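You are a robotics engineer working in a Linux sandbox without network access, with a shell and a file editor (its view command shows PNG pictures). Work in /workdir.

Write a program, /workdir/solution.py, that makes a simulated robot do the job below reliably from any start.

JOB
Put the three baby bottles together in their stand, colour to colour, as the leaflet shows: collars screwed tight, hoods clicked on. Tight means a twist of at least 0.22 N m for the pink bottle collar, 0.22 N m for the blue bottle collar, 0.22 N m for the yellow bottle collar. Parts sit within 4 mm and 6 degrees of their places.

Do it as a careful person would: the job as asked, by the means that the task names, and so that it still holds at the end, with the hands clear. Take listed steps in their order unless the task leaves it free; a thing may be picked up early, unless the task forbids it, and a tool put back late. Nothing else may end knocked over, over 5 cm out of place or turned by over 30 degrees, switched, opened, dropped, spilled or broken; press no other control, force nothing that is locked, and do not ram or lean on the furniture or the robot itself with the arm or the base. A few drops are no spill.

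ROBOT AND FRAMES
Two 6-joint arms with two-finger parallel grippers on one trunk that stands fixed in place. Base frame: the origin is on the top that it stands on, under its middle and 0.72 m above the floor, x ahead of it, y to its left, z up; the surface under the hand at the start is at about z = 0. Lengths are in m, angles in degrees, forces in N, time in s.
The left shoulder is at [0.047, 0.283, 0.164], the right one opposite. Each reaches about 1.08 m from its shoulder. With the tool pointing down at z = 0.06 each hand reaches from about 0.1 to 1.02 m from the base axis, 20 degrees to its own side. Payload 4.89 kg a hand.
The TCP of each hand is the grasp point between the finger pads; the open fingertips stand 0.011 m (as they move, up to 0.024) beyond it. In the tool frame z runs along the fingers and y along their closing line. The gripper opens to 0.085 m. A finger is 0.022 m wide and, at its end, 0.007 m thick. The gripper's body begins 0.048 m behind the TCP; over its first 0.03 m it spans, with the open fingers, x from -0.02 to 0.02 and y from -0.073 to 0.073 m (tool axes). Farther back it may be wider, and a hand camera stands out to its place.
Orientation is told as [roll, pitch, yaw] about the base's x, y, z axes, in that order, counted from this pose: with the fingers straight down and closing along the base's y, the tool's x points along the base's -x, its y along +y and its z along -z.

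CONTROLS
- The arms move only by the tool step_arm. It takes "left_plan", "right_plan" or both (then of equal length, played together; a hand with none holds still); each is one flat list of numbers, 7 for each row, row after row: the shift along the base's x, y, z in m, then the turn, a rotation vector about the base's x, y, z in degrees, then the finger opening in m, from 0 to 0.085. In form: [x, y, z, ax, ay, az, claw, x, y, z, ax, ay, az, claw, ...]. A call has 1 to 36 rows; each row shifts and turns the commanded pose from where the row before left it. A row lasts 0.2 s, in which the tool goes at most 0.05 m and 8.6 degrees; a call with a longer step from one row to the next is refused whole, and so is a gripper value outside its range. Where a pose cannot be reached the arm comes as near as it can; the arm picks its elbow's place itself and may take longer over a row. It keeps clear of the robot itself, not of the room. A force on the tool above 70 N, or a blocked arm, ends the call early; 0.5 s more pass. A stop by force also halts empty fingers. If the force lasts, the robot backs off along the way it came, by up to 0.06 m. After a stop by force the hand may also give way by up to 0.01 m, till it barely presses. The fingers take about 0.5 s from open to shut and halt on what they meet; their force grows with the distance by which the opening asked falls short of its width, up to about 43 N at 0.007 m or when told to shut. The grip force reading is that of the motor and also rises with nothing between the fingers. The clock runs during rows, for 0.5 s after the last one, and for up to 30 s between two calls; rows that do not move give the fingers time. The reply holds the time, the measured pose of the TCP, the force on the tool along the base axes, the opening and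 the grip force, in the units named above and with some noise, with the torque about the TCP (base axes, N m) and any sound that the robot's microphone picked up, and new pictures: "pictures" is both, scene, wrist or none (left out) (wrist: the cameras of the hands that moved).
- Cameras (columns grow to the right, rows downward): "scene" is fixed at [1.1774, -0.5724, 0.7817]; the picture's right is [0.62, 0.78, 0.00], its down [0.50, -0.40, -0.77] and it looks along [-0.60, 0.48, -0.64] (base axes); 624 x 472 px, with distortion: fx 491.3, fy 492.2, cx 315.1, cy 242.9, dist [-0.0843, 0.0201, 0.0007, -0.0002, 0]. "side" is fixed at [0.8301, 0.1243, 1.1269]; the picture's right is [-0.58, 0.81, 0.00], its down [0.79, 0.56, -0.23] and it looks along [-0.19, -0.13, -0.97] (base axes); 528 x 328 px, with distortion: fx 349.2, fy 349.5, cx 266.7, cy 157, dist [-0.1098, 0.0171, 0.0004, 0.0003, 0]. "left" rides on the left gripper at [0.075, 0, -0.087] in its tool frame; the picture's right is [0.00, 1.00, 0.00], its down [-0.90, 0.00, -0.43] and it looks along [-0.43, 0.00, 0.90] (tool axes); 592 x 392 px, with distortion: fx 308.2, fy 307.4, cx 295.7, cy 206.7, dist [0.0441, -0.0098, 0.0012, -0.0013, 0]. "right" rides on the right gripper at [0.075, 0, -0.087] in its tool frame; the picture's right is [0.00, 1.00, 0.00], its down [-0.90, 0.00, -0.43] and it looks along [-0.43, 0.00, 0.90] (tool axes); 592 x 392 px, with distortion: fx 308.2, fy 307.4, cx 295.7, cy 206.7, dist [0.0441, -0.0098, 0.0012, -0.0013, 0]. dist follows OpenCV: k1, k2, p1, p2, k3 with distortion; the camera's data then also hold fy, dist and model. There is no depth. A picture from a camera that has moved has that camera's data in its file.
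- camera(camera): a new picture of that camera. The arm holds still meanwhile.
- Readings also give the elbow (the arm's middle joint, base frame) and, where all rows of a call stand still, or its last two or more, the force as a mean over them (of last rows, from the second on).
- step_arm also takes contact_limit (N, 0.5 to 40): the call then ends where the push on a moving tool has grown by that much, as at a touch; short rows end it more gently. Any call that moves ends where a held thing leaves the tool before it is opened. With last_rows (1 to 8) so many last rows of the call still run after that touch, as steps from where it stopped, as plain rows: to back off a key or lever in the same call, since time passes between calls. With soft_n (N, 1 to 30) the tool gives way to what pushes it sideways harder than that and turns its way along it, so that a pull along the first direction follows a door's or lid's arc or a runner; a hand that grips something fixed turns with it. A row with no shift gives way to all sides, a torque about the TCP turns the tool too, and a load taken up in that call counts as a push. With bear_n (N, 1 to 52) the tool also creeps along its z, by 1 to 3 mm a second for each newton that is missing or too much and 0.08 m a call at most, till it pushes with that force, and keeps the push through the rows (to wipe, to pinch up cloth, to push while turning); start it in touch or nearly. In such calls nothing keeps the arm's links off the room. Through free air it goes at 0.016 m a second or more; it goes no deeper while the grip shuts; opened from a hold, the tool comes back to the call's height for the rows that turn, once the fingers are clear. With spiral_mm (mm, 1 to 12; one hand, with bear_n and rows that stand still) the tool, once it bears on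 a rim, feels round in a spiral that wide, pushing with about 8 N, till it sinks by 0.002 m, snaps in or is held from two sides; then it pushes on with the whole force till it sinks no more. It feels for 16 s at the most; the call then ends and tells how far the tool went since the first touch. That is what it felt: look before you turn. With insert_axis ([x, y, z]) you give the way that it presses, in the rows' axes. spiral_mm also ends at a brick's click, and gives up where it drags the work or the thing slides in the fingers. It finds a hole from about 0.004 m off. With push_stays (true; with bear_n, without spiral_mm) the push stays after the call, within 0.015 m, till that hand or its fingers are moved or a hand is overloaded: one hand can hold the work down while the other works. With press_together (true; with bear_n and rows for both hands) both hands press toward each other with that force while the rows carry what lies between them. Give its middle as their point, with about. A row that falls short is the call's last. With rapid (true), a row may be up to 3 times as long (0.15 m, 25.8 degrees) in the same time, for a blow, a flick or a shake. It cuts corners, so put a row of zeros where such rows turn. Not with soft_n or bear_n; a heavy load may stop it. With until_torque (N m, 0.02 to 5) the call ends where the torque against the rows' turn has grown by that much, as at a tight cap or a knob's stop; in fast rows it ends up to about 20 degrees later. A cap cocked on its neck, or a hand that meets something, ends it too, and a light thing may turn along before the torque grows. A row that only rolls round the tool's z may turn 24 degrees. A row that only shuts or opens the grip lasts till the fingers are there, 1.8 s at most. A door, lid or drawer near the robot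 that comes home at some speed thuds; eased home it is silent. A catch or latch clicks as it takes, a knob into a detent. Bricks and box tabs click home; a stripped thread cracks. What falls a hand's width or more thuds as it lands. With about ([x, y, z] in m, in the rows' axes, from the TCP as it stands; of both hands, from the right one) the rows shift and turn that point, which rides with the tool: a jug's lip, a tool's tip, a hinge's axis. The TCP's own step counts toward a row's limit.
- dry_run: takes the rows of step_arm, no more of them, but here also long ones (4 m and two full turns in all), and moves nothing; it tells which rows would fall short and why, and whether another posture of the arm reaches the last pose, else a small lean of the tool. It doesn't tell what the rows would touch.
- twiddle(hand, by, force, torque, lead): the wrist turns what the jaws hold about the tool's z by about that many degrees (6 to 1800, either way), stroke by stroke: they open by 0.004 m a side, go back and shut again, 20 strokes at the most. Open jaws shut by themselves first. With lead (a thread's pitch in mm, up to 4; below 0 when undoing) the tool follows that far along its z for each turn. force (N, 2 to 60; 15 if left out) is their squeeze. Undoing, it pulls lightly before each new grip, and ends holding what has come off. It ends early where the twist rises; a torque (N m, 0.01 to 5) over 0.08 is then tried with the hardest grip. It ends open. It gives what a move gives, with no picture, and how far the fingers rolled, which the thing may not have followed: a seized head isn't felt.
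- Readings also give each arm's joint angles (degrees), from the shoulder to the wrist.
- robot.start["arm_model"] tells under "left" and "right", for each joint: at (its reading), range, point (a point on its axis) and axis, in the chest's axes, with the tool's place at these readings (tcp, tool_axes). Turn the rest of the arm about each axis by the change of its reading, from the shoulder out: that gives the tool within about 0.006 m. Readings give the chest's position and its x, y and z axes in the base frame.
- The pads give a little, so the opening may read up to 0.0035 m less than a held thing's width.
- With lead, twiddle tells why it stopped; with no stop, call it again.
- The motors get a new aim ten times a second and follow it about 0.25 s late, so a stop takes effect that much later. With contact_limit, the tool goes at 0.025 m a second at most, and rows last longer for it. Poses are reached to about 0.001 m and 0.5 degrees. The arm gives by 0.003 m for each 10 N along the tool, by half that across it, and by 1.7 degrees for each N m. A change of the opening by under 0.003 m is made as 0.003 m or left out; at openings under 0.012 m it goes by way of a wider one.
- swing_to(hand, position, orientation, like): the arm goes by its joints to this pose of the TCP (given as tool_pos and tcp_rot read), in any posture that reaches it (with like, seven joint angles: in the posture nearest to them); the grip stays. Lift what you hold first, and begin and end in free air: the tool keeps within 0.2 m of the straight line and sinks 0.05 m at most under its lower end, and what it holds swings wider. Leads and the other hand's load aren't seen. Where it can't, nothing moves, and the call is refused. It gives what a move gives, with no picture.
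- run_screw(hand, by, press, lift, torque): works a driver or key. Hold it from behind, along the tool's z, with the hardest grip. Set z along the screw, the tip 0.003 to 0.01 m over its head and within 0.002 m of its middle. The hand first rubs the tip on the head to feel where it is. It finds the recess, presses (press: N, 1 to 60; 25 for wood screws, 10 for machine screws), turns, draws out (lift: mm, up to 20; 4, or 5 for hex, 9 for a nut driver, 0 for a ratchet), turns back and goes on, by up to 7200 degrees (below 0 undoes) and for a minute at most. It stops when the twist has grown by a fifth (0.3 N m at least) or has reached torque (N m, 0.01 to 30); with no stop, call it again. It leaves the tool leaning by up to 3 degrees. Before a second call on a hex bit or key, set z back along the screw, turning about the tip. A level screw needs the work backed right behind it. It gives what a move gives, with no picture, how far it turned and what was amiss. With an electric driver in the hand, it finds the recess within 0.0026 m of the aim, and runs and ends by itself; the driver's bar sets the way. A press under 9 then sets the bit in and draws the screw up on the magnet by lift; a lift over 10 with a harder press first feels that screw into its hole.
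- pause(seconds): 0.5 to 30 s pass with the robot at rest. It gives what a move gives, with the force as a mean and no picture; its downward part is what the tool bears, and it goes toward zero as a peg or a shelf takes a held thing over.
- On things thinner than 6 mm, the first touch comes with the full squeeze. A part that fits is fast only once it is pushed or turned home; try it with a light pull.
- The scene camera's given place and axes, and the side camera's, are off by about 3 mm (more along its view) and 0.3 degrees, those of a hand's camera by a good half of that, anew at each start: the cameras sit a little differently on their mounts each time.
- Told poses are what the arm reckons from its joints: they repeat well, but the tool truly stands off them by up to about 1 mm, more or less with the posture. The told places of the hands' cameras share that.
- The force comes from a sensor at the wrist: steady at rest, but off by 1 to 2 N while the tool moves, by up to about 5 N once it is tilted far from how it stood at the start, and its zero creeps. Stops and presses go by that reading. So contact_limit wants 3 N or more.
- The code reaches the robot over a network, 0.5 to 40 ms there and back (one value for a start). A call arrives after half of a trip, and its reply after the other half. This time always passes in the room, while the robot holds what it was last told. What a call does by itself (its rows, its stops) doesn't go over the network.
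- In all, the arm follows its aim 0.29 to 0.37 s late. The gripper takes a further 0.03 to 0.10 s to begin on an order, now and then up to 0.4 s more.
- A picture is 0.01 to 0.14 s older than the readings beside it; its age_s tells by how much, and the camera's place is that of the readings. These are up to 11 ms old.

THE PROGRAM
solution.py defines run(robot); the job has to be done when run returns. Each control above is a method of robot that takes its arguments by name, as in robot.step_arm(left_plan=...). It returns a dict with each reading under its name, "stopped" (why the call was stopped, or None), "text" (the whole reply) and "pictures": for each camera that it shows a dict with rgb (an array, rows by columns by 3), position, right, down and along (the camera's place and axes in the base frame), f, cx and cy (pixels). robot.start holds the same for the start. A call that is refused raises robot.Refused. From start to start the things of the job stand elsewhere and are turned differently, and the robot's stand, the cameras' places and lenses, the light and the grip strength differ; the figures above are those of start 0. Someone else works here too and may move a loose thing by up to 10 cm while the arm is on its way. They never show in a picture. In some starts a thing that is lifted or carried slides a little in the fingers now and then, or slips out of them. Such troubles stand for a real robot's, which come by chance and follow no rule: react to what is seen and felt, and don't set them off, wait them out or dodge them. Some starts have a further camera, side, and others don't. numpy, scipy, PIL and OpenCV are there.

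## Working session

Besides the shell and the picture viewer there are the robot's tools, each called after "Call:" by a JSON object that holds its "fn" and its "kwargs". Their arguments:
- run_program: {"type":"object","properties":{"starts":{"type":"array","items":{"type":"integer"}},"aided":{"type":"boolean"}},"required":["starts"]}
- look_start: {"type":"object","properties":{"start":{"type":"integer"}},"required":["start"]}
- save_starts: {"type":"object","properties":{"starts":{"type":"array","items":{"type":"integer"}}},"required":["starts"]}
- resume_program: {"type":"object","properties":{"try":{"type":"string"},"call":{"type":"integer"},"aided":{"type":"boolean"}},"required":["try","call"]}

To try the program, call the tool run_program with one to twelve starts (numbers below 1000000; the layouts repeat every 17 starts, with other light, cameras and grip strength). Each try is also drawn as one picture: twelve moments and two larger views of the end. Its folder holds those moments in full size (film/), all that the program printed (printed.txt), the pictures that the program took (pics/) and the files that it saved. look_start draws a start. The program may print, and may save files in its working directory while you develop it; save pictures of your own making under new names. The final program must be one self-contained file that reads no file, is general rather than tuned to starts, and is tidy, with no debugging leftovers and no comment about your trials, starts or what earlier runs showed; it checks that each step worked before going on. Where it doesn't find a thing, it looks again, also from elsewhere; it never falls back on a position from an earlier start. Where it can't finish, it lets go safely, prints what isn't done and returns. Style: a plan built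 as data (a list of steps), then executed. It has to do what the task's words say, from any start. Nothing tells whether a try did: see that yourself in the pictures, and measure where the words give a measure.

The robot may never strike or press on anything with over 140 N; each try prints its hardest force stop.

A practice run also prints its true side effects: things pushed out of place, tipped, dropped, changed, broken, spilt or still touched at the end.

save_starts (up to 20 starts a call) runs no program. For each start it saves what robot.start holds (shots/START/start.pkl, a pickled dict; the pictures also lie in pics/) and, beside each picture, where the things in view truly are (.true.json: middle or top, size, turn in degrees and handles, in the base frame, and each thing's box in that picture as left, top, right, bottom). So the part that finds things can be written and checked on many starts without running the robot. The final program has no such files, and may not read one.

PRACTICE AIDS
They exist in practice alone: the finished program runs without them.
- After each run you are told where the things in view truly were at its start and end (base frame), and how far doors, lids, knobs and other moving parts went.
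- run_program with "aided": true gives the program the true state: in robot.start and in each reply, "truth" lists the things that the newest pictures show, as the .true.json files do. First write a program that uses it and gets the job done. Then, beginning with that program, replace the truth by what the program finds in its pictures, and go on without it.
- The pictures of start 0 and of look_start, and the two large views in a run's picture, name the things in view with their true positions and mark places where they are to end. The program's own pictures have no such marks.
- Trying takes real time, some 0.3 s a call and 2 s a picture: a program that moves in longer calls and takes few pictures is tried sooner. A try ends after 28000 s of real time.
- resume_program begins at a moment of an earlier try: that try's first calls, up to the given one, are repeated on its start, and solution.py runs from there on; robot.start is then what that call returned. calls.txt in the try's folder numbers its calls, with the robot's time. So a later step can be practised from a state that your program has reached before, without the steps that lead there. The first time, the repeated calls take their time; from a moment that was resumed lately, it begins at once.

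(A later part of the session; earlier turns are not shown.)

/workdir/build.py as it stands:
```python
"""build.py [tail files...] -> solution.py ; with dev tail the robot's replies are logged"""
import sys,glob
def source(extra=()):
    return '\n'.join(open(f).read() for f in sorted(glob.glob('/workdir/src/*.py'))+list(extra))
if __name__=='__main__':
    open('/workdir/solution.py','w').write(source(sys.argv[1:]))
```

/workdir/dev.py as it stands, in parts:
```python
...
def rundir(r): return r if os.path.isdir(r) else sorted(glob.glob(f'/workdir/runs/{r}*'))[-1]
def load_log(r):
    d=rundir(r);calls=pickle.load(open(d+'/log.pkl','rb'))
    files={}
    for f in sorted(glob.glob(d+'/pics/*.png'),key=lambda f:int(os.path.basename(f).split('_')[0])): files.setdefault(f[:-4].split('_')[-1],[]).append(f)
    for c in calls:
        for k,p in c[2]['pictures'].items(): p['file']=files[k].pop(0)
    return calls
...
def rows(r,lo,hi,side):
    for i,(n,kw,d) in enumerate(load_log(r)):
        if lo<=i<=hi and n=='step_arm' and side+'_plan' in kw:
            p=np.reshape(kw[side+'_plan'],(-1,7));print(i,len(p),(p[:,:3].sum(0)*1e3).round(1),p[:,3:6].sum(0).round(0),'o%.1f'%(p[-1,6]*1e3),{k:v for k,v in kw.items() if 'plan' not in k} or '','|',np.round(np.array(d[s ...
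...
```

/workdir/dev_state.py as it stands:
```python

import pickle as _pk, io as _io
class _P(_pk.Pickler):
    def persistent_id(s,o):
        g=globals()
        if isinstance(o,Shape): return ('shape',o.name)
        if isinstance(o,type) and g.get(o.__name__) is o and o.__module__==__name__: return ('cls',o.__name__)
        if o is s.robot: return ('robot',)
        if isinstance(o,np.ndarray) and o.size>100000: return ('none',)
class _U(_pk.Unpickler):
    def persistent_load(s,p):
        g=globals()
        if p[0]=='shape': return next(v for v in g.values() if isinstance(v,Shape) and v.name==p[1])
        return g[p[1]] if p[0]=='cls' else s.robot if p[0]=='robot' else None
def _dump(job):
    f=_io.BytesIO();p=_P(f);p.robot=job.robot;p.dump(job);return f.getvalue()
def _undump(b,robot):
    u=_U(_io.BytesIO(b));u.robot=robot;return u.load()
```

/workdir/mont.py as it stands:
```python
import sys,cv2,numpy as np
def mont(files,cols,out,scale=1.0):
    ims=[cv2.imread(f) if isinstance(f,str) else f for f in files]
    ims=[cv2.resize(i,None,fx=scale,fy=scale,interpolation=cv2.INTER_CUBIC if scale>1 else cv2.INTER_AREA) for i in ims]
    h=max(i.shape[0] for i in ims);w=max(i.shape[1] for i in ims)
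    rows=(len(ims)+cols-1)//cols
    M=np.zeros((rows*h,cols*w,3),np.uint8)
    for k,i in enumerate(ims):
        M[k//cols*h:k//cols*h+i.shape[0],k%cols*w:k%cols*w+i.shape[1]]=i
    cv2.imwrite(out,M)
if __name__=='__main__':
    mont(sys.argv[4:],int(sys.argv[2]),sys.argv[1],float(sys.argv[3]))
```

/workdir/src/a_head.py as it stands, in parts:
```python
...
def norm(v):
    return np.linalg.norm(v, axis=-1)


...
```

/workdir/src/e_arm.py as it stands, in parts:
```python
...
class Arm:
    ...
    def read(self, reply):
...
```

```bash
cd /workdir && cat dev.py dev_trace.py; for s in 1 13; do echo == $s; cat runs/027_start$s/printed.txt; done
```

```text
"""dev helpers: exec'd source + replay of logged runs"""
import build,pickle,time,sys,json,glob,os
exec(compile(build.source(['/workdir/dev_state.py']),'src','exec'))
from mont import mont
np.set_printoptions(precision=4,suppress=True,linewidth=160)
def rundir(r): return r if os.path.isdir(r) else sorted(glob.glob(f'/workdir/runs/{r}*'))[-1]
def load_log(r):
    d=rundir(r);calls=pickle.load(open(d+'/log.pkl','rb'))
    files={}
    for f in sorted(glob.glob(d+'/pics/*.png'),key=lambda f:int(os.path.basename(f).split('_')[0])): files.setdefault(f[:-4].split('_')[-1],[]).append(f)
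    for c in calls:
        for k,p in c[2]['pictures'].items(): p['file']=files[k].pop(0)
    return calls
def withrgb(d):
    d=dict(d);d['pictures']={k:dict(p,rgb=cv2.imread(p['file'])[...,::-1].copy()) for k,p in d['pictures'].items()};return d
class End(BaseException): pass
class Replay:
    class Refused(Exception): pass
    def __init__(s,r,stop=10**9): s.calls=load_log(r);s.start=withrgb(s.calls[0][2]);s.i=0;s.stop=stop
    def __getattr__(s,name):
        def call(**kw):
            s.i+=1
            if s.i>=min(len(s.calls),s.stop): raise End('end of log')
            n,k,d=s.calls[s.i]
            if n!=name or set(k)!=set(kw): raise End(f'diverged at {s.i}: {name}{list(kw)} vs {n}{list(k)}')
            return withrgb(d)
        return call
def arms_of(start,things):
    class R: pass
    r=R();r.start=start
    L,Rr=Arm(r,'left',things),Arm(r,'right',things);L.other,Rr.other=Rr,L
    return L,Rr
def views_of(r,things=None,upto=10**9):
    calls=load_log(r);L,Rr=arms_of(calls[0][2],[] if things is None else things);out=[]
    for i,(n,kw,d) in enumerate(calls[:upto]):
        if 'left_tool_pos' in d: L.read(d);Rr.read(d)
        for k,p in withrgb(d)['pictures'].items():
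            v=L.view(p,{'left':L.mount,'right':Rr.mount}.get(k,np.zeros(6)));v.name=k;v.call=i;v.file=p['file'];out.append(v)
    return out,L,Rr
def truth(n):
    out={}
    for f in glob.glob(f'/workdir/shots/{n%17}/pics/*.true.json'):
        for t in json.load(open(f))['things']: out[t['name'],tuple(t['centre'])]=t
    return list(out.values())
def draw(view,things,col=(0,255,0),scale=1,mask=True):
    im=np.clip(view.rgb,0,255).astype(np.uint8)[...,::-1].copy()
    if mask: im[view.hidden_from<9]=im[view.hidden_from<9]//2+np.array([60,0,0],np.uint8)
    if scale!=1: im=cv2.resize(im,None,fx=scale,fy=scale,interpolation=cv2.INTER_CUBIC)
    for t in things:
        if t is None: continue
        for o in t.outlines():
            for p in view.project(view.trace(o)[0]):
                x,y=np.round((p+0.5)*scale-0.5).astype(int);im[max(y,0):max(y+1+(scale>2),0),max(x,0):max(x+1+(scale>2),0)]=col
    return im
def crop(view,things,at,size=0.07,px=300,**kw):
    c=view.project(at);h=size*view.focal[0]/view.local(at)[2];sc=px/(2*h)
    M=np.array([[sc,0,px/2-sc*c[0]],[0,sc,px/2-sc*c[1]]])
    im=np.clip(view.rgb,0,255).astype(np.uint8)[...,::-1].copy();im[view.hidden_from<9]=im[view.hidden_from<9]//2+np.array([60,0,0],np.uint8)
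    im=cv2.warpAffine(im,M,(px,px),flags=cv2.INTER_CUBIC)
    for t,col in zip(things,[(0,255,0),(255,0,255),(0,0,255)]*9):
        for o in t.outlines():
            for p in view.project(view.trace(o)[0]):
                x,y=np.round(M@[*p,1]).astype(int);im[max(y,0):max(y+1,0),max(x,0):max(x+2,0)]=col
    return im
RUNS=['016_start17','016_start18','016_start19','016_start21','016_start24','016_start25','016_start30','016_start33','015_start11']
def surveyed(r):
    things=[];vs,L,Rr=views_of(r,things,upto=60)
    lf=find_leaflet(vs[:7]);st=find_stand(vs[:7]);st=replace(st,position=st.position*[1,1,0]);things+=[lf,st]
    for a in (L,Rr):
        mine=[v for v in vs[7:] if v.name==a.side][:4]
        if mine: st2=refit(st,mine,Leeway((.03,.03,.0003,.1,.1,15)),calibrate=True,reaches=(0.015,0.01,0.006,0.004,0.003,0.002,0.0015))
    m=L.mount.copy(),Rr.mount.copy()
    vs=[v for v in vs if v.name in ('left','right')]
    for v in vs: v.follow_mount();v.screens=[lf.obstacles()[0]]
    things[:]=[refit(lf,vs,LEANING),st2]
    return vs,things,L,Rr
def start_of(r): return int(r.split('start')[-1].split('_')[0])
ALL=[(s,c if s in (BOTTLE,COLLAR,HOOD) else '') for s in (BOTTLE,VENT,TEAT,COLLAR,HOOD) for c in COLOURS]
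def match(p,tr):
    name={'bottle':p.colour+' feeding bottle','vent':'vent tube','teat':'bottle teat','collar':p.colour+' bottle collar','hood':p.colour+' bottle hood','stand':'bottle stand'}[p.shape.name]
    return min((t for t in tr if t['name']==name),key=lambda t:norm(t['centre']-p.centre))

def restore(r,call,stop=10**9):
    """the job as it was at the start of the step that began at this call, on a replaying robot"""
    rb=Replay(r,stop);rb.i=call
    return _undump(open(f'{rundir(r)}/state{call:04d}.pkl','rb').read(),rb)
def frames_at(f,*a):
    """run till the replay ends; returns {function name: locals}"""
    try: f(*a);print('returned')
    except (End,Trouble) as e:
        print('ended:',repr(e));tb=e.__traceback__;out={}
        while tb: out[tb.tb_frame.f_code.co_name]=tb.tb_frame.f_locals;tb=tb.tb_next
        return out
def th(t): return f'{t} {np.round(t.position*1e3,1).tolist()} t{t.tilt:.1f} s{t.support:.2f}'
def sheet(ims,name,cols=4):
    ims=list(ims);h=max(i.shape[0] for i in ims);w=max(i.shape[1] for i in ims);rows=-(-len(ims)//cols)
    out=np.zeros((rows*h,min(cols,len(ims))*w,3),np.uint8)
    for k,i in enumerate(ims): out[k//cols*h:k//cols*h+i.shape[0],k%cols*w:k%cols*w+i.shape[1]]=i
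    cv2.imwrite('/workdir/v/'+name+'.png',out)
def pics(r,lo,hi):
    """(call, name, picture) of a stretch of calls"""
    return [(i,k,withrgb(c[2])['pictures'][k]) for i,c in enumerate(load_log(r)) if lo<=i<=hi for k in c[2]['pictures']]
def show(r,lo,hi,name='a',cols=3,scale=0.75,at=None,size=0.07,px=300):
    ims=[]
    for i,k,p in pics(r,lo,hi):
        if at is None: im=cv2.resize(p['rgb'][...,::-1],None,fx=scale,fy=scale,interpolation=cv2.INTER_AREA)
        else: im=crop(View(p,np.zeros(6)),[],np.array(at),size,px)
        cv2.putText(im,f'{i} {k}',(4,14),0,0.5,(0,255,0),1);ims.append(im)
    sheet(ims,name,cols)
def rows(r,lo,hi,side):
    for i,(n,kw,d) in enumerate(load_log(r)):
        if lo<=i<=hi and n=='step_arm' and side+'_plan' in kw:
            p=np.reshape(kw[side+'_plan'],(-1,7));print(i,len(p),(p[:,:3].sum(0)*1e3).round(1),p[:,3:6].sum(0).round(0),'o%.1f'%(p[-1,6]*1e3),{k:v for k,v in kw.items() if 'plan' not in k} or '','|',np.round(np.array(d[side+'_tool_pos'])*1e3,1),'F',np.round(d[side+'_ft_force'],1),'T',np.round(d[side+'_wrist_torque'],2),'w%.1f'%(d[side+'_gripper_width']*1e3),d[side+'_gripper_force'],(d['stopped'] or '')[:60],[l for l in d['text'].split('\n') if 'heard' in l] or '')
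import functools
@functools.lru_cache(4)
def cached_log(r): return load_log(r)
def job_at(r,call):
    """state of the step running at this call, with the arms as they were then"""
    f=max(f for f in glob.glob(rundir(r)+'/state*.pkl') if int(f[-8:-4])<=call)
    job=_undump(open(f,'rb').read(),None if 0 else object());set_arms(job,r,call);return job
def set_arms(job,r,call):
    d=next(c[2] for c in cached_log(r)[call::-1] if 'left_tool_pos' in c[2])
    for a in job.arms: a.read(d)
def view_at(job,r,call):
    set_arms(job,r,call);(k,p),=withrgb(cached_log(r)[call][2])['pictures'].items();arm=job.arms[k=='right'];v=arm.view(p,arm.mount);v.name=k;return v
NAMES={'bottle':'%s feeding bottle','vent':'vent tube','teat':'bottle teat','collar':'%s bottle collar','hood':'%s bottle hood','stand':'bottle stand','closed bottle':'%s feeding bottle'}
def true_at(r,call,thing):
    n=NAMES[thing.shape.name];n=n%thing.colour if '%' in n else n
    c=thing.place(np.array([0,0,.049])) if thing.shape is CLOSED else thing.centre
    ts=[t for t in cached_log(r)[call][2]['truth'] if t['name']==n]
    t=min(ts,key=lambda t:norm(t['centre']-c),default=None)
    return t and ((c-t['centre'])*1e3,t['tilt'],np.array(t['centre']))

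import time as _time
_T=[];_DEPTH=[0]
def _say(*a): _T.append(' '.join(str(x) for x in a));open('trace.txt','a').write(_T[-1]+'\n')
def _wrap(cls,name,show=None):
    f=cls.__dict__[name];static=isinstance(f,staticmethod);f=f.__func__ if static else f
    def g(*a,**k):
        _say(f'[{len(_CALLS[0].calls)-1}] > {name}',*[x.side if isinstance(x,Arm) else x.name if isinstance(x,Shape) else x for x in a[0 if static else 1:] if isinstance(x,(str,Thing,Arm,Shape))])
        if name in ('put','screw','tighten','press') and _DEPTH[0]==0: open(f'state{len(_CALLS[0].calls)-1:04d}.pkl','wb').write(_dump(a[0]))
        _DEPTH[0]+=1
        try: r=f(*a,**k)
        except Trouble as e: _say(f'[{len(_CALLS[0].calls)-1}] !! {name}',e);raise
        finally: _DEPTH[0]-=1
        if show: _say('    =',show(r,*a))
        return r
    g.__name__=name;setattr(cls,name,staticmethod(g) if static else g);return g
def _th(t): return f'{t} {np.round(t.position*1e3,1).tolist()} t{t.tilt:.1f} s{t.support:.2f}'
_CALLS=[None]
for _n in ('survey',): _wrap(Table,_n,lambda r,s,*a:'; '.join(_th(t) for t in s.things))
_wrap(Table,'inspect',lambda r,*a:_th(r[0]));_wrap(Table,'slide_leaflet',lambda r,s,*a:(a[-1].round(3),(s.leaflet.centre-s.leaflet_was.centre).round(3),s.leaflet.support))
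_wrap(Table,'check_stack',lambda r,s,c,*a:([str(t) for t in s.stacks[c]],[_th(t) for t in s.askew.values()]))
_wrap(Job,'grasp',lambda r,s,g,p,*a:(r.side,round(r.width,4),'slant',round(angle_between(g[0].held.axis,-UP)),'h%.0f cost%.1f'%(g[0].grip.height*1e3,g[0].cost),_th(p)))
for _n in ('meet','align','set_down','let_go','recover'): _wrap(Job,_n)
_wrap(Job,'lower',lambda r,arm,goal:'%s %.1f'%(r,(arm.load().position-goal.position)[2]*1e3));_wrap(Job,'twist',lambda r,*a:r)
_new={getattr(Job,_n):_wrap(Job,_n) for _n in ('put','screw','tighten','press')}
PLAN=[s._replace(action=_new[s.action]) for s in PLAN]
_fit=fit
def fit(guesses,*a,**k):
    r=_fit(guesses,*a,**k)
    import sys
    fr=sys._getframe(1)
    while fr.f_code.co_name in ('refit','settle'): fr=fr.f_back
    if fr.f_code.co_name in ('approach','align','deliver','screw','refit_load','refit_stacked','follow_stand','check_stack','get_bearings'): _say('      fit',fr.f_code.co_name,len(a[1]),' | '.join(_th(t)+f' d{np.round((t.centre-g.centre)*1e3,1).tolist()}' for t,g in zip(r,guesses)))
    return r
_run0=run
def run(robot):
    _CALLS[0]=robot;t=_time.process_time();_run0(robot);_say('cpu',_time.process_time()-t)
== 1
put teat (pink): the fingers did not shut on the teat as they should
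put teat (yellow): the fingers did not shut on the teat as they should
put teat (yellow): the right hand was stopped: stopped in row 6 (right hand): the held thing left the tool; the commanded pose is now the measured one
put teat (yellow): the right hand was stopped: stopped in row 5 (right hand): the held thing left the tool; the commanded pose is now the measured one
pink collar: 0.54 N m
blue collar: 0.42 N m
yellow collar: 0.40 N m
all three bottles are assembled
== 13
put teat (blue): the right hand was stopped: stopped in row 4 (right hand): the held thing left the tool; the commanded pose is now the measured one
put teat (yellow): the right arm did not arrive: None
put teat (yellow): the right hand was stopped: stopped in row 6 (right hand): the held thing left the tool; the commanded pose is now the measured one
put teat (yellow): the teat has been moved
put collar (pink): the right hand was stopped: stopped in row 6 (right hand): the held thing left the tool; the commanded pose is now the measured one
put collar (blue): the teat is not in its place
yellow collar: 0.36 N m
pink collar: 0.41 N m
blue collar: 0.44 N m
all three bottles are assembled
```

```bash
cd /workdir && for s in 1 13; do echo == $s; grep -v "^      fit" runs/027_start$s/trace.txt | cut -c1-200 | awk '/put teat/{f=1} f{print} /put collar blue/{if(c++>1)exit}' | head -110; done
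```

```text
== 1
[204] > put teat pink
[204] > inspect teat right
    = teat [583.3, -367.0, 9.6] t0.6 s0.88
[208] > grasp teat
[213] !! grasp the fingers did not shut on the teat as they should
[213] !! put the fingers did not shut on the teat as they should
[213] > recover teat pink
[213] > let_go
[218] > check_stack pink teat
    = (['pink bottle', 'vent'], [])
[224] > put teat blue
[224] > inspect teat right
    = teat [583.6, -366.7, 9.6] t0.2 s0.85
[228] > grasp teat
    = ('right', 0.0192, 'slant', 0, 'h5 cost1.4', 'teat [583.5, -366.7, 9.9] t0.0 s0.88')
[235] > align right blue
[239] > lower right teat
    = True 0.5
[245] > put teat yellow
[245] > inspect teat right
    = teat [548.5, -195.9, 9.6] t0.5 s0.83
[249] > grasp teat
[254] !! grasp the fingers did not shut on the teat as they should
[254] !! put the fingers did not shut on the teat as they should
[254] > recover teat yellow
[254] > let_go
[259] > check_stack yellow teat
    = (['yellow bottle', 'vent'], [])
[265] > put teat pink
[265] > inspect teat right
    = teat [549.6, -195.8, 9.5] t0.4 s0.84
[269] > grasp teat
    = ('right', 0.0201, 'slant', 0, 'h5 cost1.4', 'teat [549.8, -195.8, 9.7] t0.0 s0.76')
[276] > align right pink
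[280] > lower right teat
    = True 0.2
[286] > put teat yellow
[286] > inspect teat right
    = teat [624.6, -174.3, 5.4] t21.4 s0.71
[290] > grasp teat
    = ('right', 0.0201, 'slant', 15, 'h5 cost2.0', 'teat [624.6, -174.2, 5.4] t21.4 s0.70')
[296] !! put the right hand was stopped: stopped in row 6 (right hand): the held thing left the tool; the commanded pose is now the measured one
[296] > recover teat yellow
[296] > let_go
[301] > check_stack yellow teat
    = (['yellow bottle', 'vent'], [])
[307] > survey
    = leaflet [296.0, -17.4, 10.2] t58.8 s0.19; stand [464.8, -15.2, 0.0] t0.1 s0.70; board [509.1, -303.6, -0.1] t0.1 s0.68; board [503.5, 261.7, -0.1] t0.0 s0.62; post [516.0, -306.0, 10.0] t0.0 s1.
[322] > put teat yellow
[322] > inspect teat right
    = teat [613.5, -176.2, 6.3] t22.8 s0.72
[327] > grasp teat
    = ('right', 0.0201, 'slant', 0, 'h5 cost1.8', 'teat [613.3, -175.9, 6.3] t22.8 s0.80')
[333] !! put the right hand was stopped: stopped in row 5 (right hand): the held thing left the tool; the commanded pose is now the measured one
[333] > recover teat yellow
[333] > let_go
[338] > check_stack yellow teat
    = (['yellow bottle', 'vent'], [])
[344] > survey
    = leaflet [310.4, -8.9, 10.1] t58.8 s0.60; stand [464.5, -15.8, 0.0] t0.1 s0.72; board [509.1, -303.6, -0.1] t0.1 s0.68; board [503.5, 261.7, -0.1] t0.0 s0.62; post [516.0, -306.0, 10.0] t0.0 s1.1
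[358] > put teat yellow
[358] > inspect teat right
    = teat [622.2, -177.9, 6.3] t24.1 s0.61
[363] > grasp teat
    = ('right', 0.0196, 'slant', 0, 'h5 cost1.9', 'teat [622.0, -177.9, 6.5] t24.1 s0.74')
[370] > align right yellow
[374] > lower right teat
    = True 0.2
[380] > put collar pink
[380] > inspect pink collar left
    = pink collar [637.8, 252.9, 11.2] t1.2 s0.86
[385] > grasp pink collar
    = ('left', 0.0485, 'slant', 0, 'h2 cost1.0', 'pink collar [637.7, 253.2, 11.4] t0.0 s0.89')
[392] > align left pink
[396] > lower left pink collar
    = True 1.3
[402] > screw collar pink
[423] > tighten closed bottle pink
[423] > put closed bottle pink
[424] > grasp pink closed bottle
    = ('left', 0.0488, 'slant', 0, 'h90 cost0.0', 'pink closed bottle [452.7, -101.0, 5.0] t0.1 s0.61')
[429] > grasp pink closed bottle
    = ('right', 0.0491, 'slant', 70, 'h38 cost2.3', 'pink closed bottle [453.2, -100.5, 5.0] t0.1 s0.61')
[434] > twist left
    = 0.5399999999999999
[446] > put collar blue
[446] > inspect blue collar left
    = blue collar [566.3, 394.9, 8.0] t15.7 s0.91
[451] > grasp blue collar
    = ('left', 0.0488, 'slant', 15, 'h2 cost1.3', 'blue collar [566.3, 394.8, 8.3] t15.7 s0.93')
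[458] > align left blue
[462] > lower left blue collar
    = True 0.8
[468] > screw collar blue
[489] > tighten closed bottle blue
[489] > put closed bottle blue
[490] > grasp blue closed bottle
    = ('left', 0.0485, 'slant', 0, 'h90 cost0.1', 'blue closed bottle [457.9, -16.3, 5.0] t0.1 s0.71')
[496] > meet left
[500] > grasp blue closed bottle
    = ('right', 0.0496, 'slant', 70, 'h38 cost0.5', 'blue closed bottle [416.3, -85.6, 260.2] t74.0 s0.46')
[505] > twist left
    = 0.42254871318630727
[525] > align left blue
[529] > lower left blue closed bottle
    = True 1.0
[535] > put collar yellow
[535] > inspect yellow collar left
    = yellow collar [573.5, 159.0, 11.8] t1.4 s0.83
[539] > grasp yellow collar
== 13
[168] > put teat pink
[168] > inspect teat right
    = teat [261.2, -270.3, 9.5] t0.2 s0.73
[172] > grasp teat
    = ('right', 0.0196, 'slant', 15, 'h5 cost2.2', 'teat [261.4, -270.4, 9.6] t0.0 s0.78')
[179] > align right pink
[181] > lower right teat
    = True -1.7
[185] > put teat blue
[185] > inspect teat right
    = teat [177.3, -264.9, 6.9] t26.2 s0.71
[189] > grasp teat
    = ('right', 0.0192, 'slant', 60, 'h5 cost3.3', 'teat [177.0, -265.1, 6.6] t26.2 s0.74')
[195] !! put the right hand was stopped: stopped in row 4 (right hand): the held thing left the tool; the commanded pose is now the measured one
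[195] > recover teat blue
[195] > let_go
[200] > check_stack blue teat
    = (['blue bottle', 'vent'], [])
[206] > survey
    = leaflet [359.2, 284.6, 7.7] t59.1 s0.58; stand [390.2, 74.6, 0.0] t0.2 s0.75; board [225.8, -133.4, 0.1] t0.1 s0.66; board [616.5, 252.9, -0.2] t0.1 s0.65; post [228.0, -138.0, 10.0] t0.0 s1.22;
[222] > put teat yellow
[222] > inspect teat right
[224] !! inspect the right arm did not arrive: None
[224] !! put the right arm did not arrive: None
[224] > recover teat yellow
[224] > let_go
[227] > check_stack yellow teat
    = (['yellow bottle', 'vent'], [])
[233] > put teat blue
[233] > inspect teat right
    = teat [178.2, -265.0, 6.7] t27.3 s0.73
[238] > grasp teat
    = ('right', 0.02, 'slant', 60, 'h5 cost3.4', 'teat [178.4, -265.0, 7.0] t27.3 s0.77')
[245] > align right blue
[249] > lower right teat
    = True 1.3
[255] > put teat yellow
[255] > inspect teat right
    = teat [332.8, -231.9, 6.3] t25.8 s0.77
[259] > grasp teat
    = ('right', 0.0196, 'slant', 0, 'h5 cost1.9', 'teat [332.7, -231.8, 6.6] t25.8 s0.70')
[265] !! put the right hand was stopped: stopped in row 6 (right hand): the held thing left the tool; the commanded pose is now the measured one
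[265] > recover teat yellow
[265] > let_go
[270] > check_stack yellow teat
    = (['yellow bottle', 'vent'], [])
[276] > survey
    = leaflet [364.2, 284.7, 7.6] t59.1 s0.56; stand [390.4, 74.8, 0.0] t0.2 s0.68; board [225.8, -133.4, 0.1] t0.1 s0.66; board [616.5, 252.9, -0.2] t0.1 s0.65; post [228.0, -138.0, 10.0] t0.0 s1.22;
[292] > put teat yellow
[292] > inspect teat right
    = teat [330.6, -225.4, 2.8] t16.6 s0.46
[297] > grasp teat
[299] !! grasp the teat has been moved
[299] !! put the teat has been moved
[299] > recover teat yellow
[299] > let_go
[302] > check_stack yellow teat
    = (['yellow bottle', 'vent'], [])
[308] > put teat yellow
[308] > inspect teat left
    = teat [333.9, -227.6, 7.4] t15.7 s0.60
[312] > grasp teat
    = ('left', 0.0196, 'slant', 0, 'h5 cost1.6', 'teat [333.9, -227.2, 7.6] t15.7 s0.65')
[319] > align left yellow
[323] > lower left teat
    = True 0.7
[329] > put collar pink
[329] > inspect pink collar right
    = pink collar [689.1, 155.8, 10.9] t1.1 s0.78
[334] > grasp pink collar
    = ('right', 0.0476, 'slant', 0, 'h2 cost1.0', 'pink collar [688.7, 155.8, 11.1] t0.0 s0.81')
[340] !! put the right hand was stopped: stopped in row 6 (right hand): the held thing left the tool; the commanded pose is now the measured one
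[340] > recover collar pink
[340] > let_go
[345] > check_stack pink collar
    = (['pink bottle', 'vent', 'teat'], [])
[351] > survey
    = leaflet [370.1, 291.2, 7.4] t59.2 s0.71; stand [391.0, 74.7, 0.0] t0.2 s0.61; board [225.8, -133.4, 0.1] t0.1 s0.66; board [616.5, 252.9, -0.2] t0.1 s0.65; post [228.0, -138.0, 10.0] t0.0 s1.22;
[367] > put collar blue
[367] > inspect blue collar right
    = blue collar [744.6, 269.9, 11.2] t1.6 s0.86
[372] > grasp blue collar
    = ('right', 0.0484, 'slant', 15, 'h2 cost2.0', 'blue collar [744.2, 269.4, 11.6] t0.0 s0.88')
[379] > align right blue
[380] !! align the teat is not in its place
[380] !! put the teat is not in its place
[380] > recover collar blue
[380] > let_go
[382] > set_down right
[387] > check_stack blue collar
    = (['blue bottle', 'vent', 'teat'], [])
[393] > put collar yellow
[393] > inspect yellow collar right
    = yellow collar [464.4, 297.8, 11.5] t1.3 s0.79
[398] > grasp yellow collar
    = ('right', 0.0488, 'slant', 0, 'h2 cost1.0', 'yellow collar [464.7, 297.9, 11.2] t0.0 s0.83')
[405] > align right yellow
[409] > lower right yellow collar
    = True 0.7
[415] > screw collar yellow
[436] > tighten closed bottle yellow
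[436] > put closed bottle yellow
[437] > grasp yellow closed bottle
    = ('left', 0.0476, 'slant', 0, 'h90 cost0.0', 'yellow closed bottle [446.0, 140.6, 5.0] t0.1 s0.57')
[442] > grasp yellow closed bottle
    = ('right', 0.0497, 'slant', 70, 'h38 cost2.3', 'yellow closed bottle [445.4, 141.2, 5.0] t0.1 s0.57')
[447] > twist left
    = 0.3601992393810522
[459] > put collar pink
[459] > inspect pink collar right
```

```bash
cd /workdir && cat > t38.py <<'E'
from dev import *
rows('027_start1',208,236,'right');print();rows('027_start1',249,256,'right');print();rows('027_start1',290,298,'right');rows('027_start1',327,334,'right')
print();rows('027_start13',189,197,'right');rows('027_start13',222,226,'right');rows('027_start13',259,266,'right');rows('027_start13',334,341,'right')
E
python3 t38.py | cut -c1-220
```

```text
208 13 [ 199.1  169.6 -241.8] [ 56.   2. -70.] o85.0  | [ 530.7 -303.8  213.8] F [-2.5 -1.   0.1] T [ 0.07 -0.28 -0.18] w85.2 0.0  
210 7 [ -82.1 -162.1   -0.1] [ -0.  -0. -45.] o85.0  | [ 448.9 -465.9  213.4] F [-1.6  0.4  0.5] T [-0.05 -0.14 -0.11] w85.2 0.1  
212 24 [-82.  -23.   67.1] [-82.  17. 161.] o85.0  | [ 366.7 -489.4  280.6] F [ 0.2 -0.1 -0.7] T [0.02 0.   0.  ] w85.2 0.0  
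214 11 [ -3.8 319.1  -0.1] [ -3.   1. -75.] o85.0  | [ 362.5 -169.8  280.7] F [ 0.  -0.3 -0.4] T [ 0.03 -0.02  0.  ] w85.2 0.0  
216 9 [-152.2  106.9  -18. ] [-18.   2. -59.] o85.0  | [210.2 -62.5 262.5] F [ 1.1 -0.1 -0.3] T [ 0.01  0.14 -0.02] w85.2 0.0  
218 15 [ 121.9 -411.   193.2] [28. -3. 77.] o85.0  | [ 332.4 -473.5  455.2] F [-0.2  0.  -0.7] T [-0.01 -0.03  0.  ] w85.2 0.1  
224 10 [ -97.2  140.6 -315.9] [20. 22. -5.] o85.0  | [ 240.7 -337.8  147.5] F [-0.8 -1.4 -0.7] T [ 0.18 -0.07 -0.1 ] w85.2 0.0  
226 2 [0. 0. 0.] [0. 0. 0.] o85.0  | [ 240.8 -337.9  147.5] F [-0.8 -1.4 -0.6] T [ 0.2  -0.08 -0.11] w85.2 0.1  
227 10 [  91.3 -135.6  308.2] [-20. -22.   4.] o85.0  | [ 331.6 -474.   456.2] F [-0.4 -0.2 -0.7] T [ 0.05 -0.05 -0.01] w85.2 0.1  
235 11 [ -73.5  180.5 -316.7] [14. 26. 25.] o85.0  | [ 257.9 -292.7  139. ] F [-0.1 -1.  -0.9] T [ 0.13  0.06 -0.05] w85.2 0.0  

249 2 [  0.1   0.1 -15.3] [-2. -2. -0.] o18.0  | [396.3  68.6 157.8] F [-2.1 -1.9 -0.8] T [ 0.18 -0.09 -0.31] w19.6 6.2  
250 11 [  0.    0.  -26.8] [0. 0. 0.] o18.0 {'contact_limit': 4} | [396.6  68.8 133.3] F [-2.2 -1.8 -0.6] T [ 0.19 -0.08 -0.31] w23.1 25.6 stopped in row 11 (right hand): the force on the tool change 
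251 2 [0. 0. 0.] [0. 0. 0.] o43.0  | [396.6  68.8 133.3] F [-2.4 -1.9 -0.7] T [ 0.18 -0.11 -0.34] w43.2 0.1  
252 5 [ 32.6 -38.8  32.1] [0. 0. 0.] o43.0  | [428.5  29.5 166. ] F [-2.6 -1.8 -0.3] T [ 0.13 -0.16 -0.36] w43.2 0.1  
256 15 [ -74.7 -237.    -1.4] [-89. -17. -45.] o85.0  | [ 353.8 -207.8  164.8] F [ 1.   0.3 -0.5] T [-0.04  0.14 -0.03] w84.8 0.0  

294 17 [   6.6  210.7 -288. ] [ 17. -22. 128.] o85.0  | [ 338.5 -263.2  167.2] F [-1.  -1.1 -0.8] T [ 0.19 -0.15 -0.05] w85.2 0.1  
296 11 [32.3 25.4  0.2] [-1.  2. 75.] o85.0  | [ 371.  -237.4  168.2] F [-0.3 -0.8 -0.8] T [ 0.13  0.   -0.03] w85.2 0.1  
298 11 [-20.1  14.2 -76.6] [-31.  -6. -70.] o43.0  | [ 350.7 -223.2   91.1] F [ 0.3 -0.5 -0.6] T [ 0.07  0.08 -0.01] w43.2 0.1  
329 18 [-113.9 -512.5  223.9] [ -29.   51. -122.] o85.0  | [ 331.2 -472.8  455.5] F [ 0.2 -0.1 -0.7] T [ 0.04  0.04 -0.01] w85.2 0.1  
331 27 [ 340.2  598.  -291.3] [  4. -20.  99.] o85.0  | [671.4 124.4 164. ] F [-0.9 -1.  -0.6] T [ 0.15 -0.14 -0.03] w85.2 0.0  
333 13 [-12.2  46.7   0.2] [ -7.  -2. -89.] o85.0  | [659.7 171.5 164. ] F [ 0.2  0.3 -0.4] T [-0.03 -0.02 -0.04] w85.2 0.0  

190 3 [-43.4 -13.4 -54.9] [ 6.  8. 12.] o43.0  | [ 213.9 -260.2   84.9] F [ 0.4 -0.7 -0.4] T [ 0.07  0.09 -0.04] w43.2 0.1  
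192 2 [ -9.9  -2.3 -15. ] [-0.  0.  0.] o43.0  | [ 204.1 -262.6   69.9] F [ 0.2 -0.5 -0.2] T [0.07 0.05 0.  ] w43.2 0.0  
193 11 [-24.1  -6.1 -33.9] [ 0.  0. -0.] o43.0 {'contact_limit': 6} | [ 180.1 -269.1   36. ] F [ 0.6 -0.7 -0.2] T [ 0.07  0.1  -0.04] w43.2 0.1  
194 2 [0. 0. 0.] [0. 0. 0.] o18.0  | [ 180.1 -269.    36.1] F [ 0.4 -0.5 -0.1] T [ 0.07  0.08 -0.04] w19.2 10.2 stopped in row 2 (right hand): the held thing left the tool; 
195 5 [ 0.  0. 60.] [0. 0. 0.] o18.0  | [ 180. -269.   78.] F [ 0.4 -0.1 -0.3] T [0.02 0.09 0.  ] w18.5 0.1 stopped in row 4 (right hand): the held thing left the tool; 
197 2 [0. 0. 0.] [0. 0. 0.] o18.0  | [ 179.9 -269.    78. ] F [ 0.5 -0.3 -0.6] T [ 0.02  0.13 -0.02] w18.5 0.1  
224 10 [ -97.2  140.6 -315.9] [20. 22. -5.] o85.0  | [ 240.7 -337.8  147.5] F [-0.8 -1.4 -0.7] T [ 0.18 -0.07 -0.1 ] w85.2 0.0  
226 2 [0. 0. 0.] [0. 0. 0.] o85.0  | [ 240.8 -337.9  147.5] F [-0.8 -1.4 -0.6] T [ 0.2  -0.08 -0.11] w85.2 0.1  
260 9 [ 51.5 -41.  -77.3] [ 27.  36. -35.] o43.0  | [ 359.4 -260.7   86.6] F [-1.4 -0.8 -1. ] T [ 0.13 -0.13 -0.09] w43.2 0.0  
262 2 [ -5.7   6.1 -16. ] [-0.  0.  0.] o43.0  | [ 353.3 -254.2   70.4] F [-1.1 -1.4 -0.4] T [ 0.18 -0.12 -0.09] w43.2 0.0  
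263 11 [-12.1  13.1 -37.6] [-0.  0.  0.] o43.0 {'contact_limit': 6} | [ 341.8 -241.    33.4] F [-1.  -1.  -0.8] T [ 0.15 -0.1  -0.08] w43.2 0.1  
264 2 [0. 0. 0.] [0. 0. 0.] o18.0  | [ 340.7 -241.2   33.5] F [-0.6 -1.1 -0.5] T [ 0.17 -0.08 -0.1 ] w19.6 11.7 stopped in row 2 (right hand): the held thing left the tool; 
265 6 [ 0.  0. 60.] [0. 0. 0.] o18.0  | [ 340.6 -241.    83.9] F [-0.9 -1.1 -1.3] T [ 0.19 -0.06 -0.1 ] w18.5 0.0 stopped in row 6 (right hand): the held thing left the tool; 
335 5 [ 27.7 -16.1 -69.4] [ 7. 18. 19.] o66.5  | [687.3 155.2  94.8] F [ 0.2  0.1 -0.3] T [0.   0.04 0.  ] w66.4 0.1  
337 2 [  1.4   0.5 -18. ] [-0.  1. -0.] o66.5  | [688.6 156.   77.2] F [ 0.2 -0.2 -0.5] T [ 0.04  0.01 -0.02] w66.4 0.1  
338 11 [  0.1  -0.2 -42.4] [0. 0. 0.] o66.5 {'contact_limit': 6} | [688.5 156.2  34.1] F [ 0.3 -0.2 -0.6] T [0.04 0.03 0.  ] w66.4 0.1  
339 2 [0. 0. 0.] [0. 0. 0.] o0.0  | [688.5 156.1  34.4] F [ 0.  -0.2 -0.5] T [0.01 0.01 0.  ] w47.6 42.8  
340 6 [ 0.  0. 60.] [0. 0. 0.] o0.0  | [688.2 155.7  93.6] F [ 0.   0.  -0.8] T [ 0.   -0.01 -0.01] w6.0 4.2 stopped in row 6 (right hand): the held thing left the tool; 
```

```bash
cd /workdir && python3 - <<'E'
import re
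s=open('dev.py').read()
s=s.replace("def rundir(r): return r if os.path.isdir(r) else sorted","def rundir(r): return r if os.path.isdir(r) else f'/workdir/runs/{r}' if os.path.isdir(f'/workdir/runs/{r}') else sorted")
open('dev.py','w').write(s)
E
cat > t38.py <<'E'
from dev import *
import glob
for r in sorted(glob.glob('runs/022_*'))+sorted(glob.glob('runs/027_*')):
    L=load_log(r)
    for i,(n,kw,d) in enumerate(L):
        if n!='step_arm': continue
        for side in ('left','right'):
            p=kw.get(side+'_plan')
            if p and len(p)==14 and not any(p[:6]) and abs(p[6]-0.019)<0.0012 and L[i-1][1].get('contact_limit')==6:
                nxt=L[i+1][2];t=[t for t in L[i-3][2].get('truth',[]) if 'teat' in t['name']]
                pos=np.array(d[side+'_tool_pos']);t=min(t,key=lambda t:norm(t['centre']-pos),default=None)
                print(r[5:],i,'o%.0f'%(p[6]*1e3),'w%.1f'%(d[side+'_gripper_width']*1e3),d[side+'_gripper_force'],(d['stopped'] or '')[28:60],'| next w%.1f'%(nxt[side+'_gripper_width']*1e3),nxt[side+'_gripper_force'],(nxt['stopped'] or '')[:50],t and (t['tilt'],np.round((pos-t['centre'])*1e3,1)),np.round(d[side+'_tcp_rot']))
E
python3 t38.py | cut -c1-220
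```

```text
022_start0 201 o20 w20.7 4.4  | next w20.7 4.1  (0, array([ 0.5,  0.6, 11.8])) [ -0.   0. -20.]
022_start0 222 o20 w20.4 3.2  | next w20.4 3.3  (0, array([-0.1,  0.6, 13. ])) [   0.    0. -160.]
022_start0 243 o20 w20.7 2.7  | next w20.7 2.5  (30, array([-0.2,  0.4, 16.4])) [  0.   0. -89.]
022_start11 278 o20 w21.2 4.0  | next w21.2 4.4  (0, array([-0.9, -1.2, 12.3])) [   0.    0. -110.]
022_start5 174 o20 w21.2 4.7  | next w21.2 4.5  (0, array([-0.7, -0.9, 11.7])) [  0.  -0. -40.]
022_start5 195 o20 w21.2 3.4  | next w21.2 3.1  (20, array([ 3.9, -1.3, 12.1])) [14. 16. 42.]
022_start5 216 o20 w20.7 3.2  | next w20.7 3.2  (21, array([-0.7, -1.1, 15.6])) [ 2. -9. 20.]
027_start1 213 o18 w16.8 34.6  | next w20.1 7.0 stopped in row 2 (right hand): the held thing left (0, array([ 0.7,  0.3, 11.5])) [   0.   -0. -160.]
027_start1 233 o18 w19.2 6.4  | next w19.2 6.9  (0, array([ 0.9,  0.8, 12.5])) [ -0.  -0. -50.]
027_start1 254 o18 w16.8 28.3  | next w20.4 8.3 stopped in row 2 (right hand): the held thing left (0, array([ 1.4, -0.2, 12.1])) [   0.    0. -120.]
027_start1 274 o18 w20.1 12.7 ): the held thing left the tool; | next w19.6 7.5  (0, array([ 1.2,  0.1, 11.4])) [-0. -0. 10.]
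027_start1 295 o18 w20.1 8.0 ): the held thing left the tool; | next w18.4 0.0 stopped in row 6 (right hand): the held thing left (21, array([-1.4,  3.1, 15. ])) [-10.   4.  61.]
027_start1 332 o18 w20.1 6.9 ): the held thing left the tool; | next w18.0 0.0 stopped in row 5 (right hand): the held thing left (22, array([ 1.1,  5.1, 11.6])) [ 16.  17. 133.]
027_start1 368 o18 w19.6 6.5  | next w19.6 7.1  (24, array([-0.1,  4.8, 10.7])) [  24.   -0. -180.]
027_start12 225 o18 w19.5 8.6  | next w19.5 8.9  (0, array([ 0.1,  0.2, 13.4])) [  0.  -0. -70.]
027_start12 246 o18 w20.0 8.9  | next w20.0 8.7  (21, array([ 3.5, -1. , 11.2])) [12. 19. 32.]
027_start13 177 o18 w19.6 14.2 ): the held thing left the tool; | next w20.0 8.0  (0, array([ 2.4,  3.5, 14.2])) [   0.  -15. -140.]
027_start13 194 o18 w19.2 10.2 ): the held thing left the tool; | next w18.5 0.1 stopped in row 4 (right hand): the held thing left (25, array([ 8.1,  1. , 14.1])) [11. 35. 33.]
027_start13 243 o18 w20.0 7.7 ): the held thing left the tool; | next w19.6 6.4  (26, array([ 2. ,  8.4, 15. ])) [-11.  34.  55.]
027_start13 264 o18 w19.6 11.7 ): the held thing left the tool; | next w18.5 0.0 stopped in row 6 (right hand): the held thing left (25, array([ 3.7, -3.2, 11.5])) [ -7.  24. -65.]
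027_start13 317 o18 w19.6 7.0  | next w19.6 7.3  (30, array([-0.1, -0.7, 14.1])) [ -14.   -9. -160.]
027_start3 225 o18 w20.1 7.2  | next w20.1 7.0  (0, array([ 0. , -1.3, 12.3])) [ 0.  0. 70.]
027_start3 246 o18 w19.5 7.1 ): the held thing left the tool; | next w19.5 6.5  (0, array([ 0.5,  0.3, 13.1])) [ 0.  0. 90.]
027_start3 267 o18 w19.5 4.9  | next w19.5 5.0  (0, array([-0.2, -0.4, 12.3])) [  0.   0. 140.]
027_start4 214 o18 w20.0 7.4  | next w20.0 7.1  (0, array([ 0.6,  2. , 13.7])) [   0.    0. -130.]
027_start4 235 o18 w20.4 6.2  | next w20.4 6.6  (0, array([ 0.5,  1.5, 11.2])) [ -0.  -0. -20.]
027_start4 256 o18 w20.0 6.0  | next w20.0 6.2  (22, array([ 1.1,  1.9, 17.5])) [ -1.  -8. -90.]
027_start6 254 o18 w19.2 4.8  | next w19.2 4.8  (0, array([-0.3,  2. , 12.5])) [ 0. -0. 20.]
027_start6 276 o18 w19.6 6.7  | next w19.6 6.9  (30, array([ 6.8,  1.1, 10.6])) [ 11. -28. 154.]
027_start6 297 o18 w19.6 5.2  | next w19.6 6.0  (25, array([ 5.3, -0.4, 10.3])) [14. 22. 30.]
027_start7 204 o18 w19.6 6.9  | next w19.6 6.8  (0, array([-1.4, -0.2, 11.3])) [-0. -0. -0.]
027_start7 229 o18 w20.4 5.4  | next w19.9 6.1  (37, array([ 6.4, -0.7,  9. ])) [14. 35. 23.]
027_start7 250 o18 w19.9 6.3  | next w19.9 7.0  (27, array([ 6.1, -2.9, 14.5])) [ 22. -15.  84.]
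027_start8 280 o18 w20.5 6.9  | next w20.5 6.9  (27, array([ 0.4, -0.1, 16.6])) [  0.  -2. -37.]
027_start8 301 o18 w20.1 6.8  | next w20.1 6.7  (23, array([-1.5,  0.4, 15.8])) [-0. -6.  0.]
```

```bash
cd /workdir && cat runs/027_start1/calls.txt | sed -n 292,300p | cut -c1-200; cat > e6.py <<'E'
import numpy as np
def run(robot):
    side='right'
    def go(rows,**k):
        r=robot.step_arm(**{side+'_plan':np.ravel(rows).tolist()},**k)
        t=[t for t in r.get('truth',[]) if 'teat' in t['name']]
        p=np.array(r[side+'_tool_pos']);t=min(t,key=lambda t:np.linalg.norm(t['centre']-p),default=None)
        print(np.round(p*1e3,1),r[side+'_gripper_width'],r[side+'_gripper_force'],r[side+'_ft_force'],(r['stopped'] or '')[:70],t and (t['centre'],t['tilt']))
        return r
    for o in OPEN:
        go([[0,0,0,0,0,0,o]]*2,pictures='wrist')
    go([[0,0,0,0,0,0,o]]*4,pictures='wrist')
    for k in range(4): go([[0,0,.005,0,0,0,o]]*1,pictures='wrist')
    go([[0,0,.012,0,0,0,o]]*4,pictures='wrist')
OPEN=[0.043,0.018]
E
cp e6.py solution.py
```

```text
292 587.6 s camera
293 588.7 s step_arm
294 591.6 s step_arm
295 593.3 s step_arm
296 594.8 s step_arm
297 595.8 s step_arm
298 596.9 s step_arm
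299 598.1 s step_arm
300 599.8 s step_arm
```

Call:
{"fn": "resume_program", "kwargs": {"try": "027_start1", "call": 294, "aided": true}}

```text
start 1: the program ran to its end; ended at 601 s after 8 calls; force stops 0; side effects: feeds teat2 is still touched; picture: runs/028_start1/film.png
truly, at the start (base frame, m): bottle stand middle [0.464, -0.016, 0.011], turned 87.0 degrees; pink feeding bottle middle [0.319, -0.206, 0.025], turned 91.0 degrees; vent tube middle [0.491, -0.384, 0.021], turned 5.0 degrees; bottle teat middle [0.583, -0.367, 0.027], turned 68.0 degrees; blue feeding bottle middle [0.413, -0.389, 0.059], turned 90.0 degrees; vent tube middle [0.538, -0.262, 0.021], turned -88.0 degrees; bottle teat middle [0.548, -0.196, 0.027], turned 18.0 degrees; yellow feeding bottle middle [0.428, -0.283, 0.059], turned 59.0 degrees; vent tube middle [0.624, -0.438, 0.04], turned 43.0 degrees; bottle teat middle [0.624, -0.168, 0.021], turned 42.0 degrees; pink bottle collar middle [0.637, 0.253, 0.02], turned 42.0 degrees; pink bottle hood middle [0.354, 0.257, 0.029], turned -87.0 degrees; blue bottle collar middle [0.566, 0.398, 0.016], turned 150.0 degrees; blue bottle hood middle [0.504, 0.236, 0.031], turned 20.0 degrees; yellow bottle collar middle [0.573, 0.159, 0.02], turned -24.0 degrees; yellow bottle hood middle [0.456, 0.363, 0.031], turned 115.0 degrees
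truly, at the end (base frame, m): bottle stand middle [0.464, -0.016, 0.011], turned 87.0 degrees; pink feeding bottle middle [0.454, -0.099, 0.054], turned 146.0 degrees; vent tube middle [0.454, -0.1, 0.079], turned -34.0 degrees; bottle teat middle [0.459, -0.015, 0.123], turned 105.0 degrees; blue feeding bottle middle [0.459, -0.015, 0.054], turned 110.0 degrees; vent tube middle [0.458, -0.016, 0.079], turned -6.0 degrees; bottle teat middle [0.454, -0.1, 0.123], turned 29.0 degrees; vent tube middle [0.463, 0.069, 0.079], turned 94.0 degrees; bottle teat middle [0.624, -0.168, 0.089], turned 40.0 degrees; pink bottle collar middle [0.637, 0.253, 0.02], turned 42.0 degrees; pink bottle hood middle [0.354, 0.257, 0.029], turned -87.0 degrees; blue bottle collar middle [0.566, 0.398, 0.016], turned 150.0 degrees; blue bottle hood middle [0.504, 0.236, 0.031], turned 20.0 degrees; yellow bottle collar middle [0.573, 0.159, 0.02], turned -24.0 degrees; yellow bottle hood middle [0.456, 0.363, 0.031], turned 115.0 degrees; left baby bottle parts board middle [0.508, -0.305, 0.023], turned 90.0 degrees
[ 622.6 -165.4   35.4] 0.0432 0.1 [-0.3, -1.4, 1.0]  ([0.624, -0.168, 0.021], 21)
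[ 622.5 -165.1   35.9] 0.0201 7.5 [0.0, -1.2, 1.8] stopped in row 2 (right hand): the held thing left the tool; the comma ([0.624, -0.168, 0.021], 21)
[ 622.4 -165.1   36. ] 0.0201 7.6 [0.5, -0.8, 1.0] stopped in row 4 (right hand): the held thing left the tool; the comma ([0.624, -0.168, 0.021], 21)
[ 622.5 -164.7   40.9] 0.0192 5.9 [-0.1, -0.8, 0.3]  ([0.624, -0.168, 0.026], 21)
[ 622.5 -164.9   46.3] 0.0192 5.9 [0.4, -1.3, 0.6]  ([0.624, -0.168, 0.031], 21)
[ 622.4 -164.8   51.2] 0.0192 6.6 [0.4, -0.8, 0.6]  ([0.624, -0.168, 0.036], 21)
[ 622.5 -165.    56. ] 0.0192 5.9 [0.8, -0.9, 1.2]  ([0.624, -0.168, 0.041], 21)
[ 622.5 -164.9  104.2] 0.0192 6.0 [0.6, -0.2, 0.7]  ([0.624, -0.168, 0.089], 21)
```

```bash
cd /workdir && cat > e6.py <<'E'
import numpy as np
def run(robot):
    side='right'
    def go(rows,say='',**k):
        r=robot.step_arm(**{side+'_plan':np.ravel(rows).tolist()},**k)
        t=[t for t in r.get('truth',[]) if 'teat' in t['name']]
        p=np.array(r[side+'_tool_pos']);t=min(t,key=lambda t:np.linalg.norm((t['centre']-p)[:2]),default=None)
        if say: print(say,np.round(p*1e3,1),r[side+'_gripper_width'],r[side+'_gripper_force'],(r['stopped'] or '')[28:60],t and (t['centre'],t['tilt']))
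        return p,t
    p0,t0=go([[0,0,0,0,0,0,0.043]]*2,'start',pictures='wrist')
    for seq in [(18,),(27,24,21,18),(20,),(26,20),(18,),(27,24,21,18),(20,),(26,20),(26,21),(22,)]:
        print(seq)
        for o in seq:
            o/=1e3
            go([[0,0,0,0,0,0,o]]*2,'  shut')
        p,t=go([[0,0,.01,0,0,0,o]]*6,'  lift',pictures='wrist')
        if t['centre'][2]>0.05:
            go([[*((p0-p)/8),0,0,0,o]]*8)
            p,t=go([[0,0,0,0,0,0,0.043]]*2,pictures='wrist')
        else: p,t=go([[0,0,0,0,0,0,0.043]]*2,pictures='wrist')
        p0=p0+np.array(t['centre'])-t0['centre'];t0=t
        go([[*((p0-p)*[1,1,0]),0,0,0,0.043]])
        go([[*((p0-p)*[0,0,1]/8),0,0,0,0.043]]*8)
E
cp e6.py solution.py
```

```text
(no output)
```

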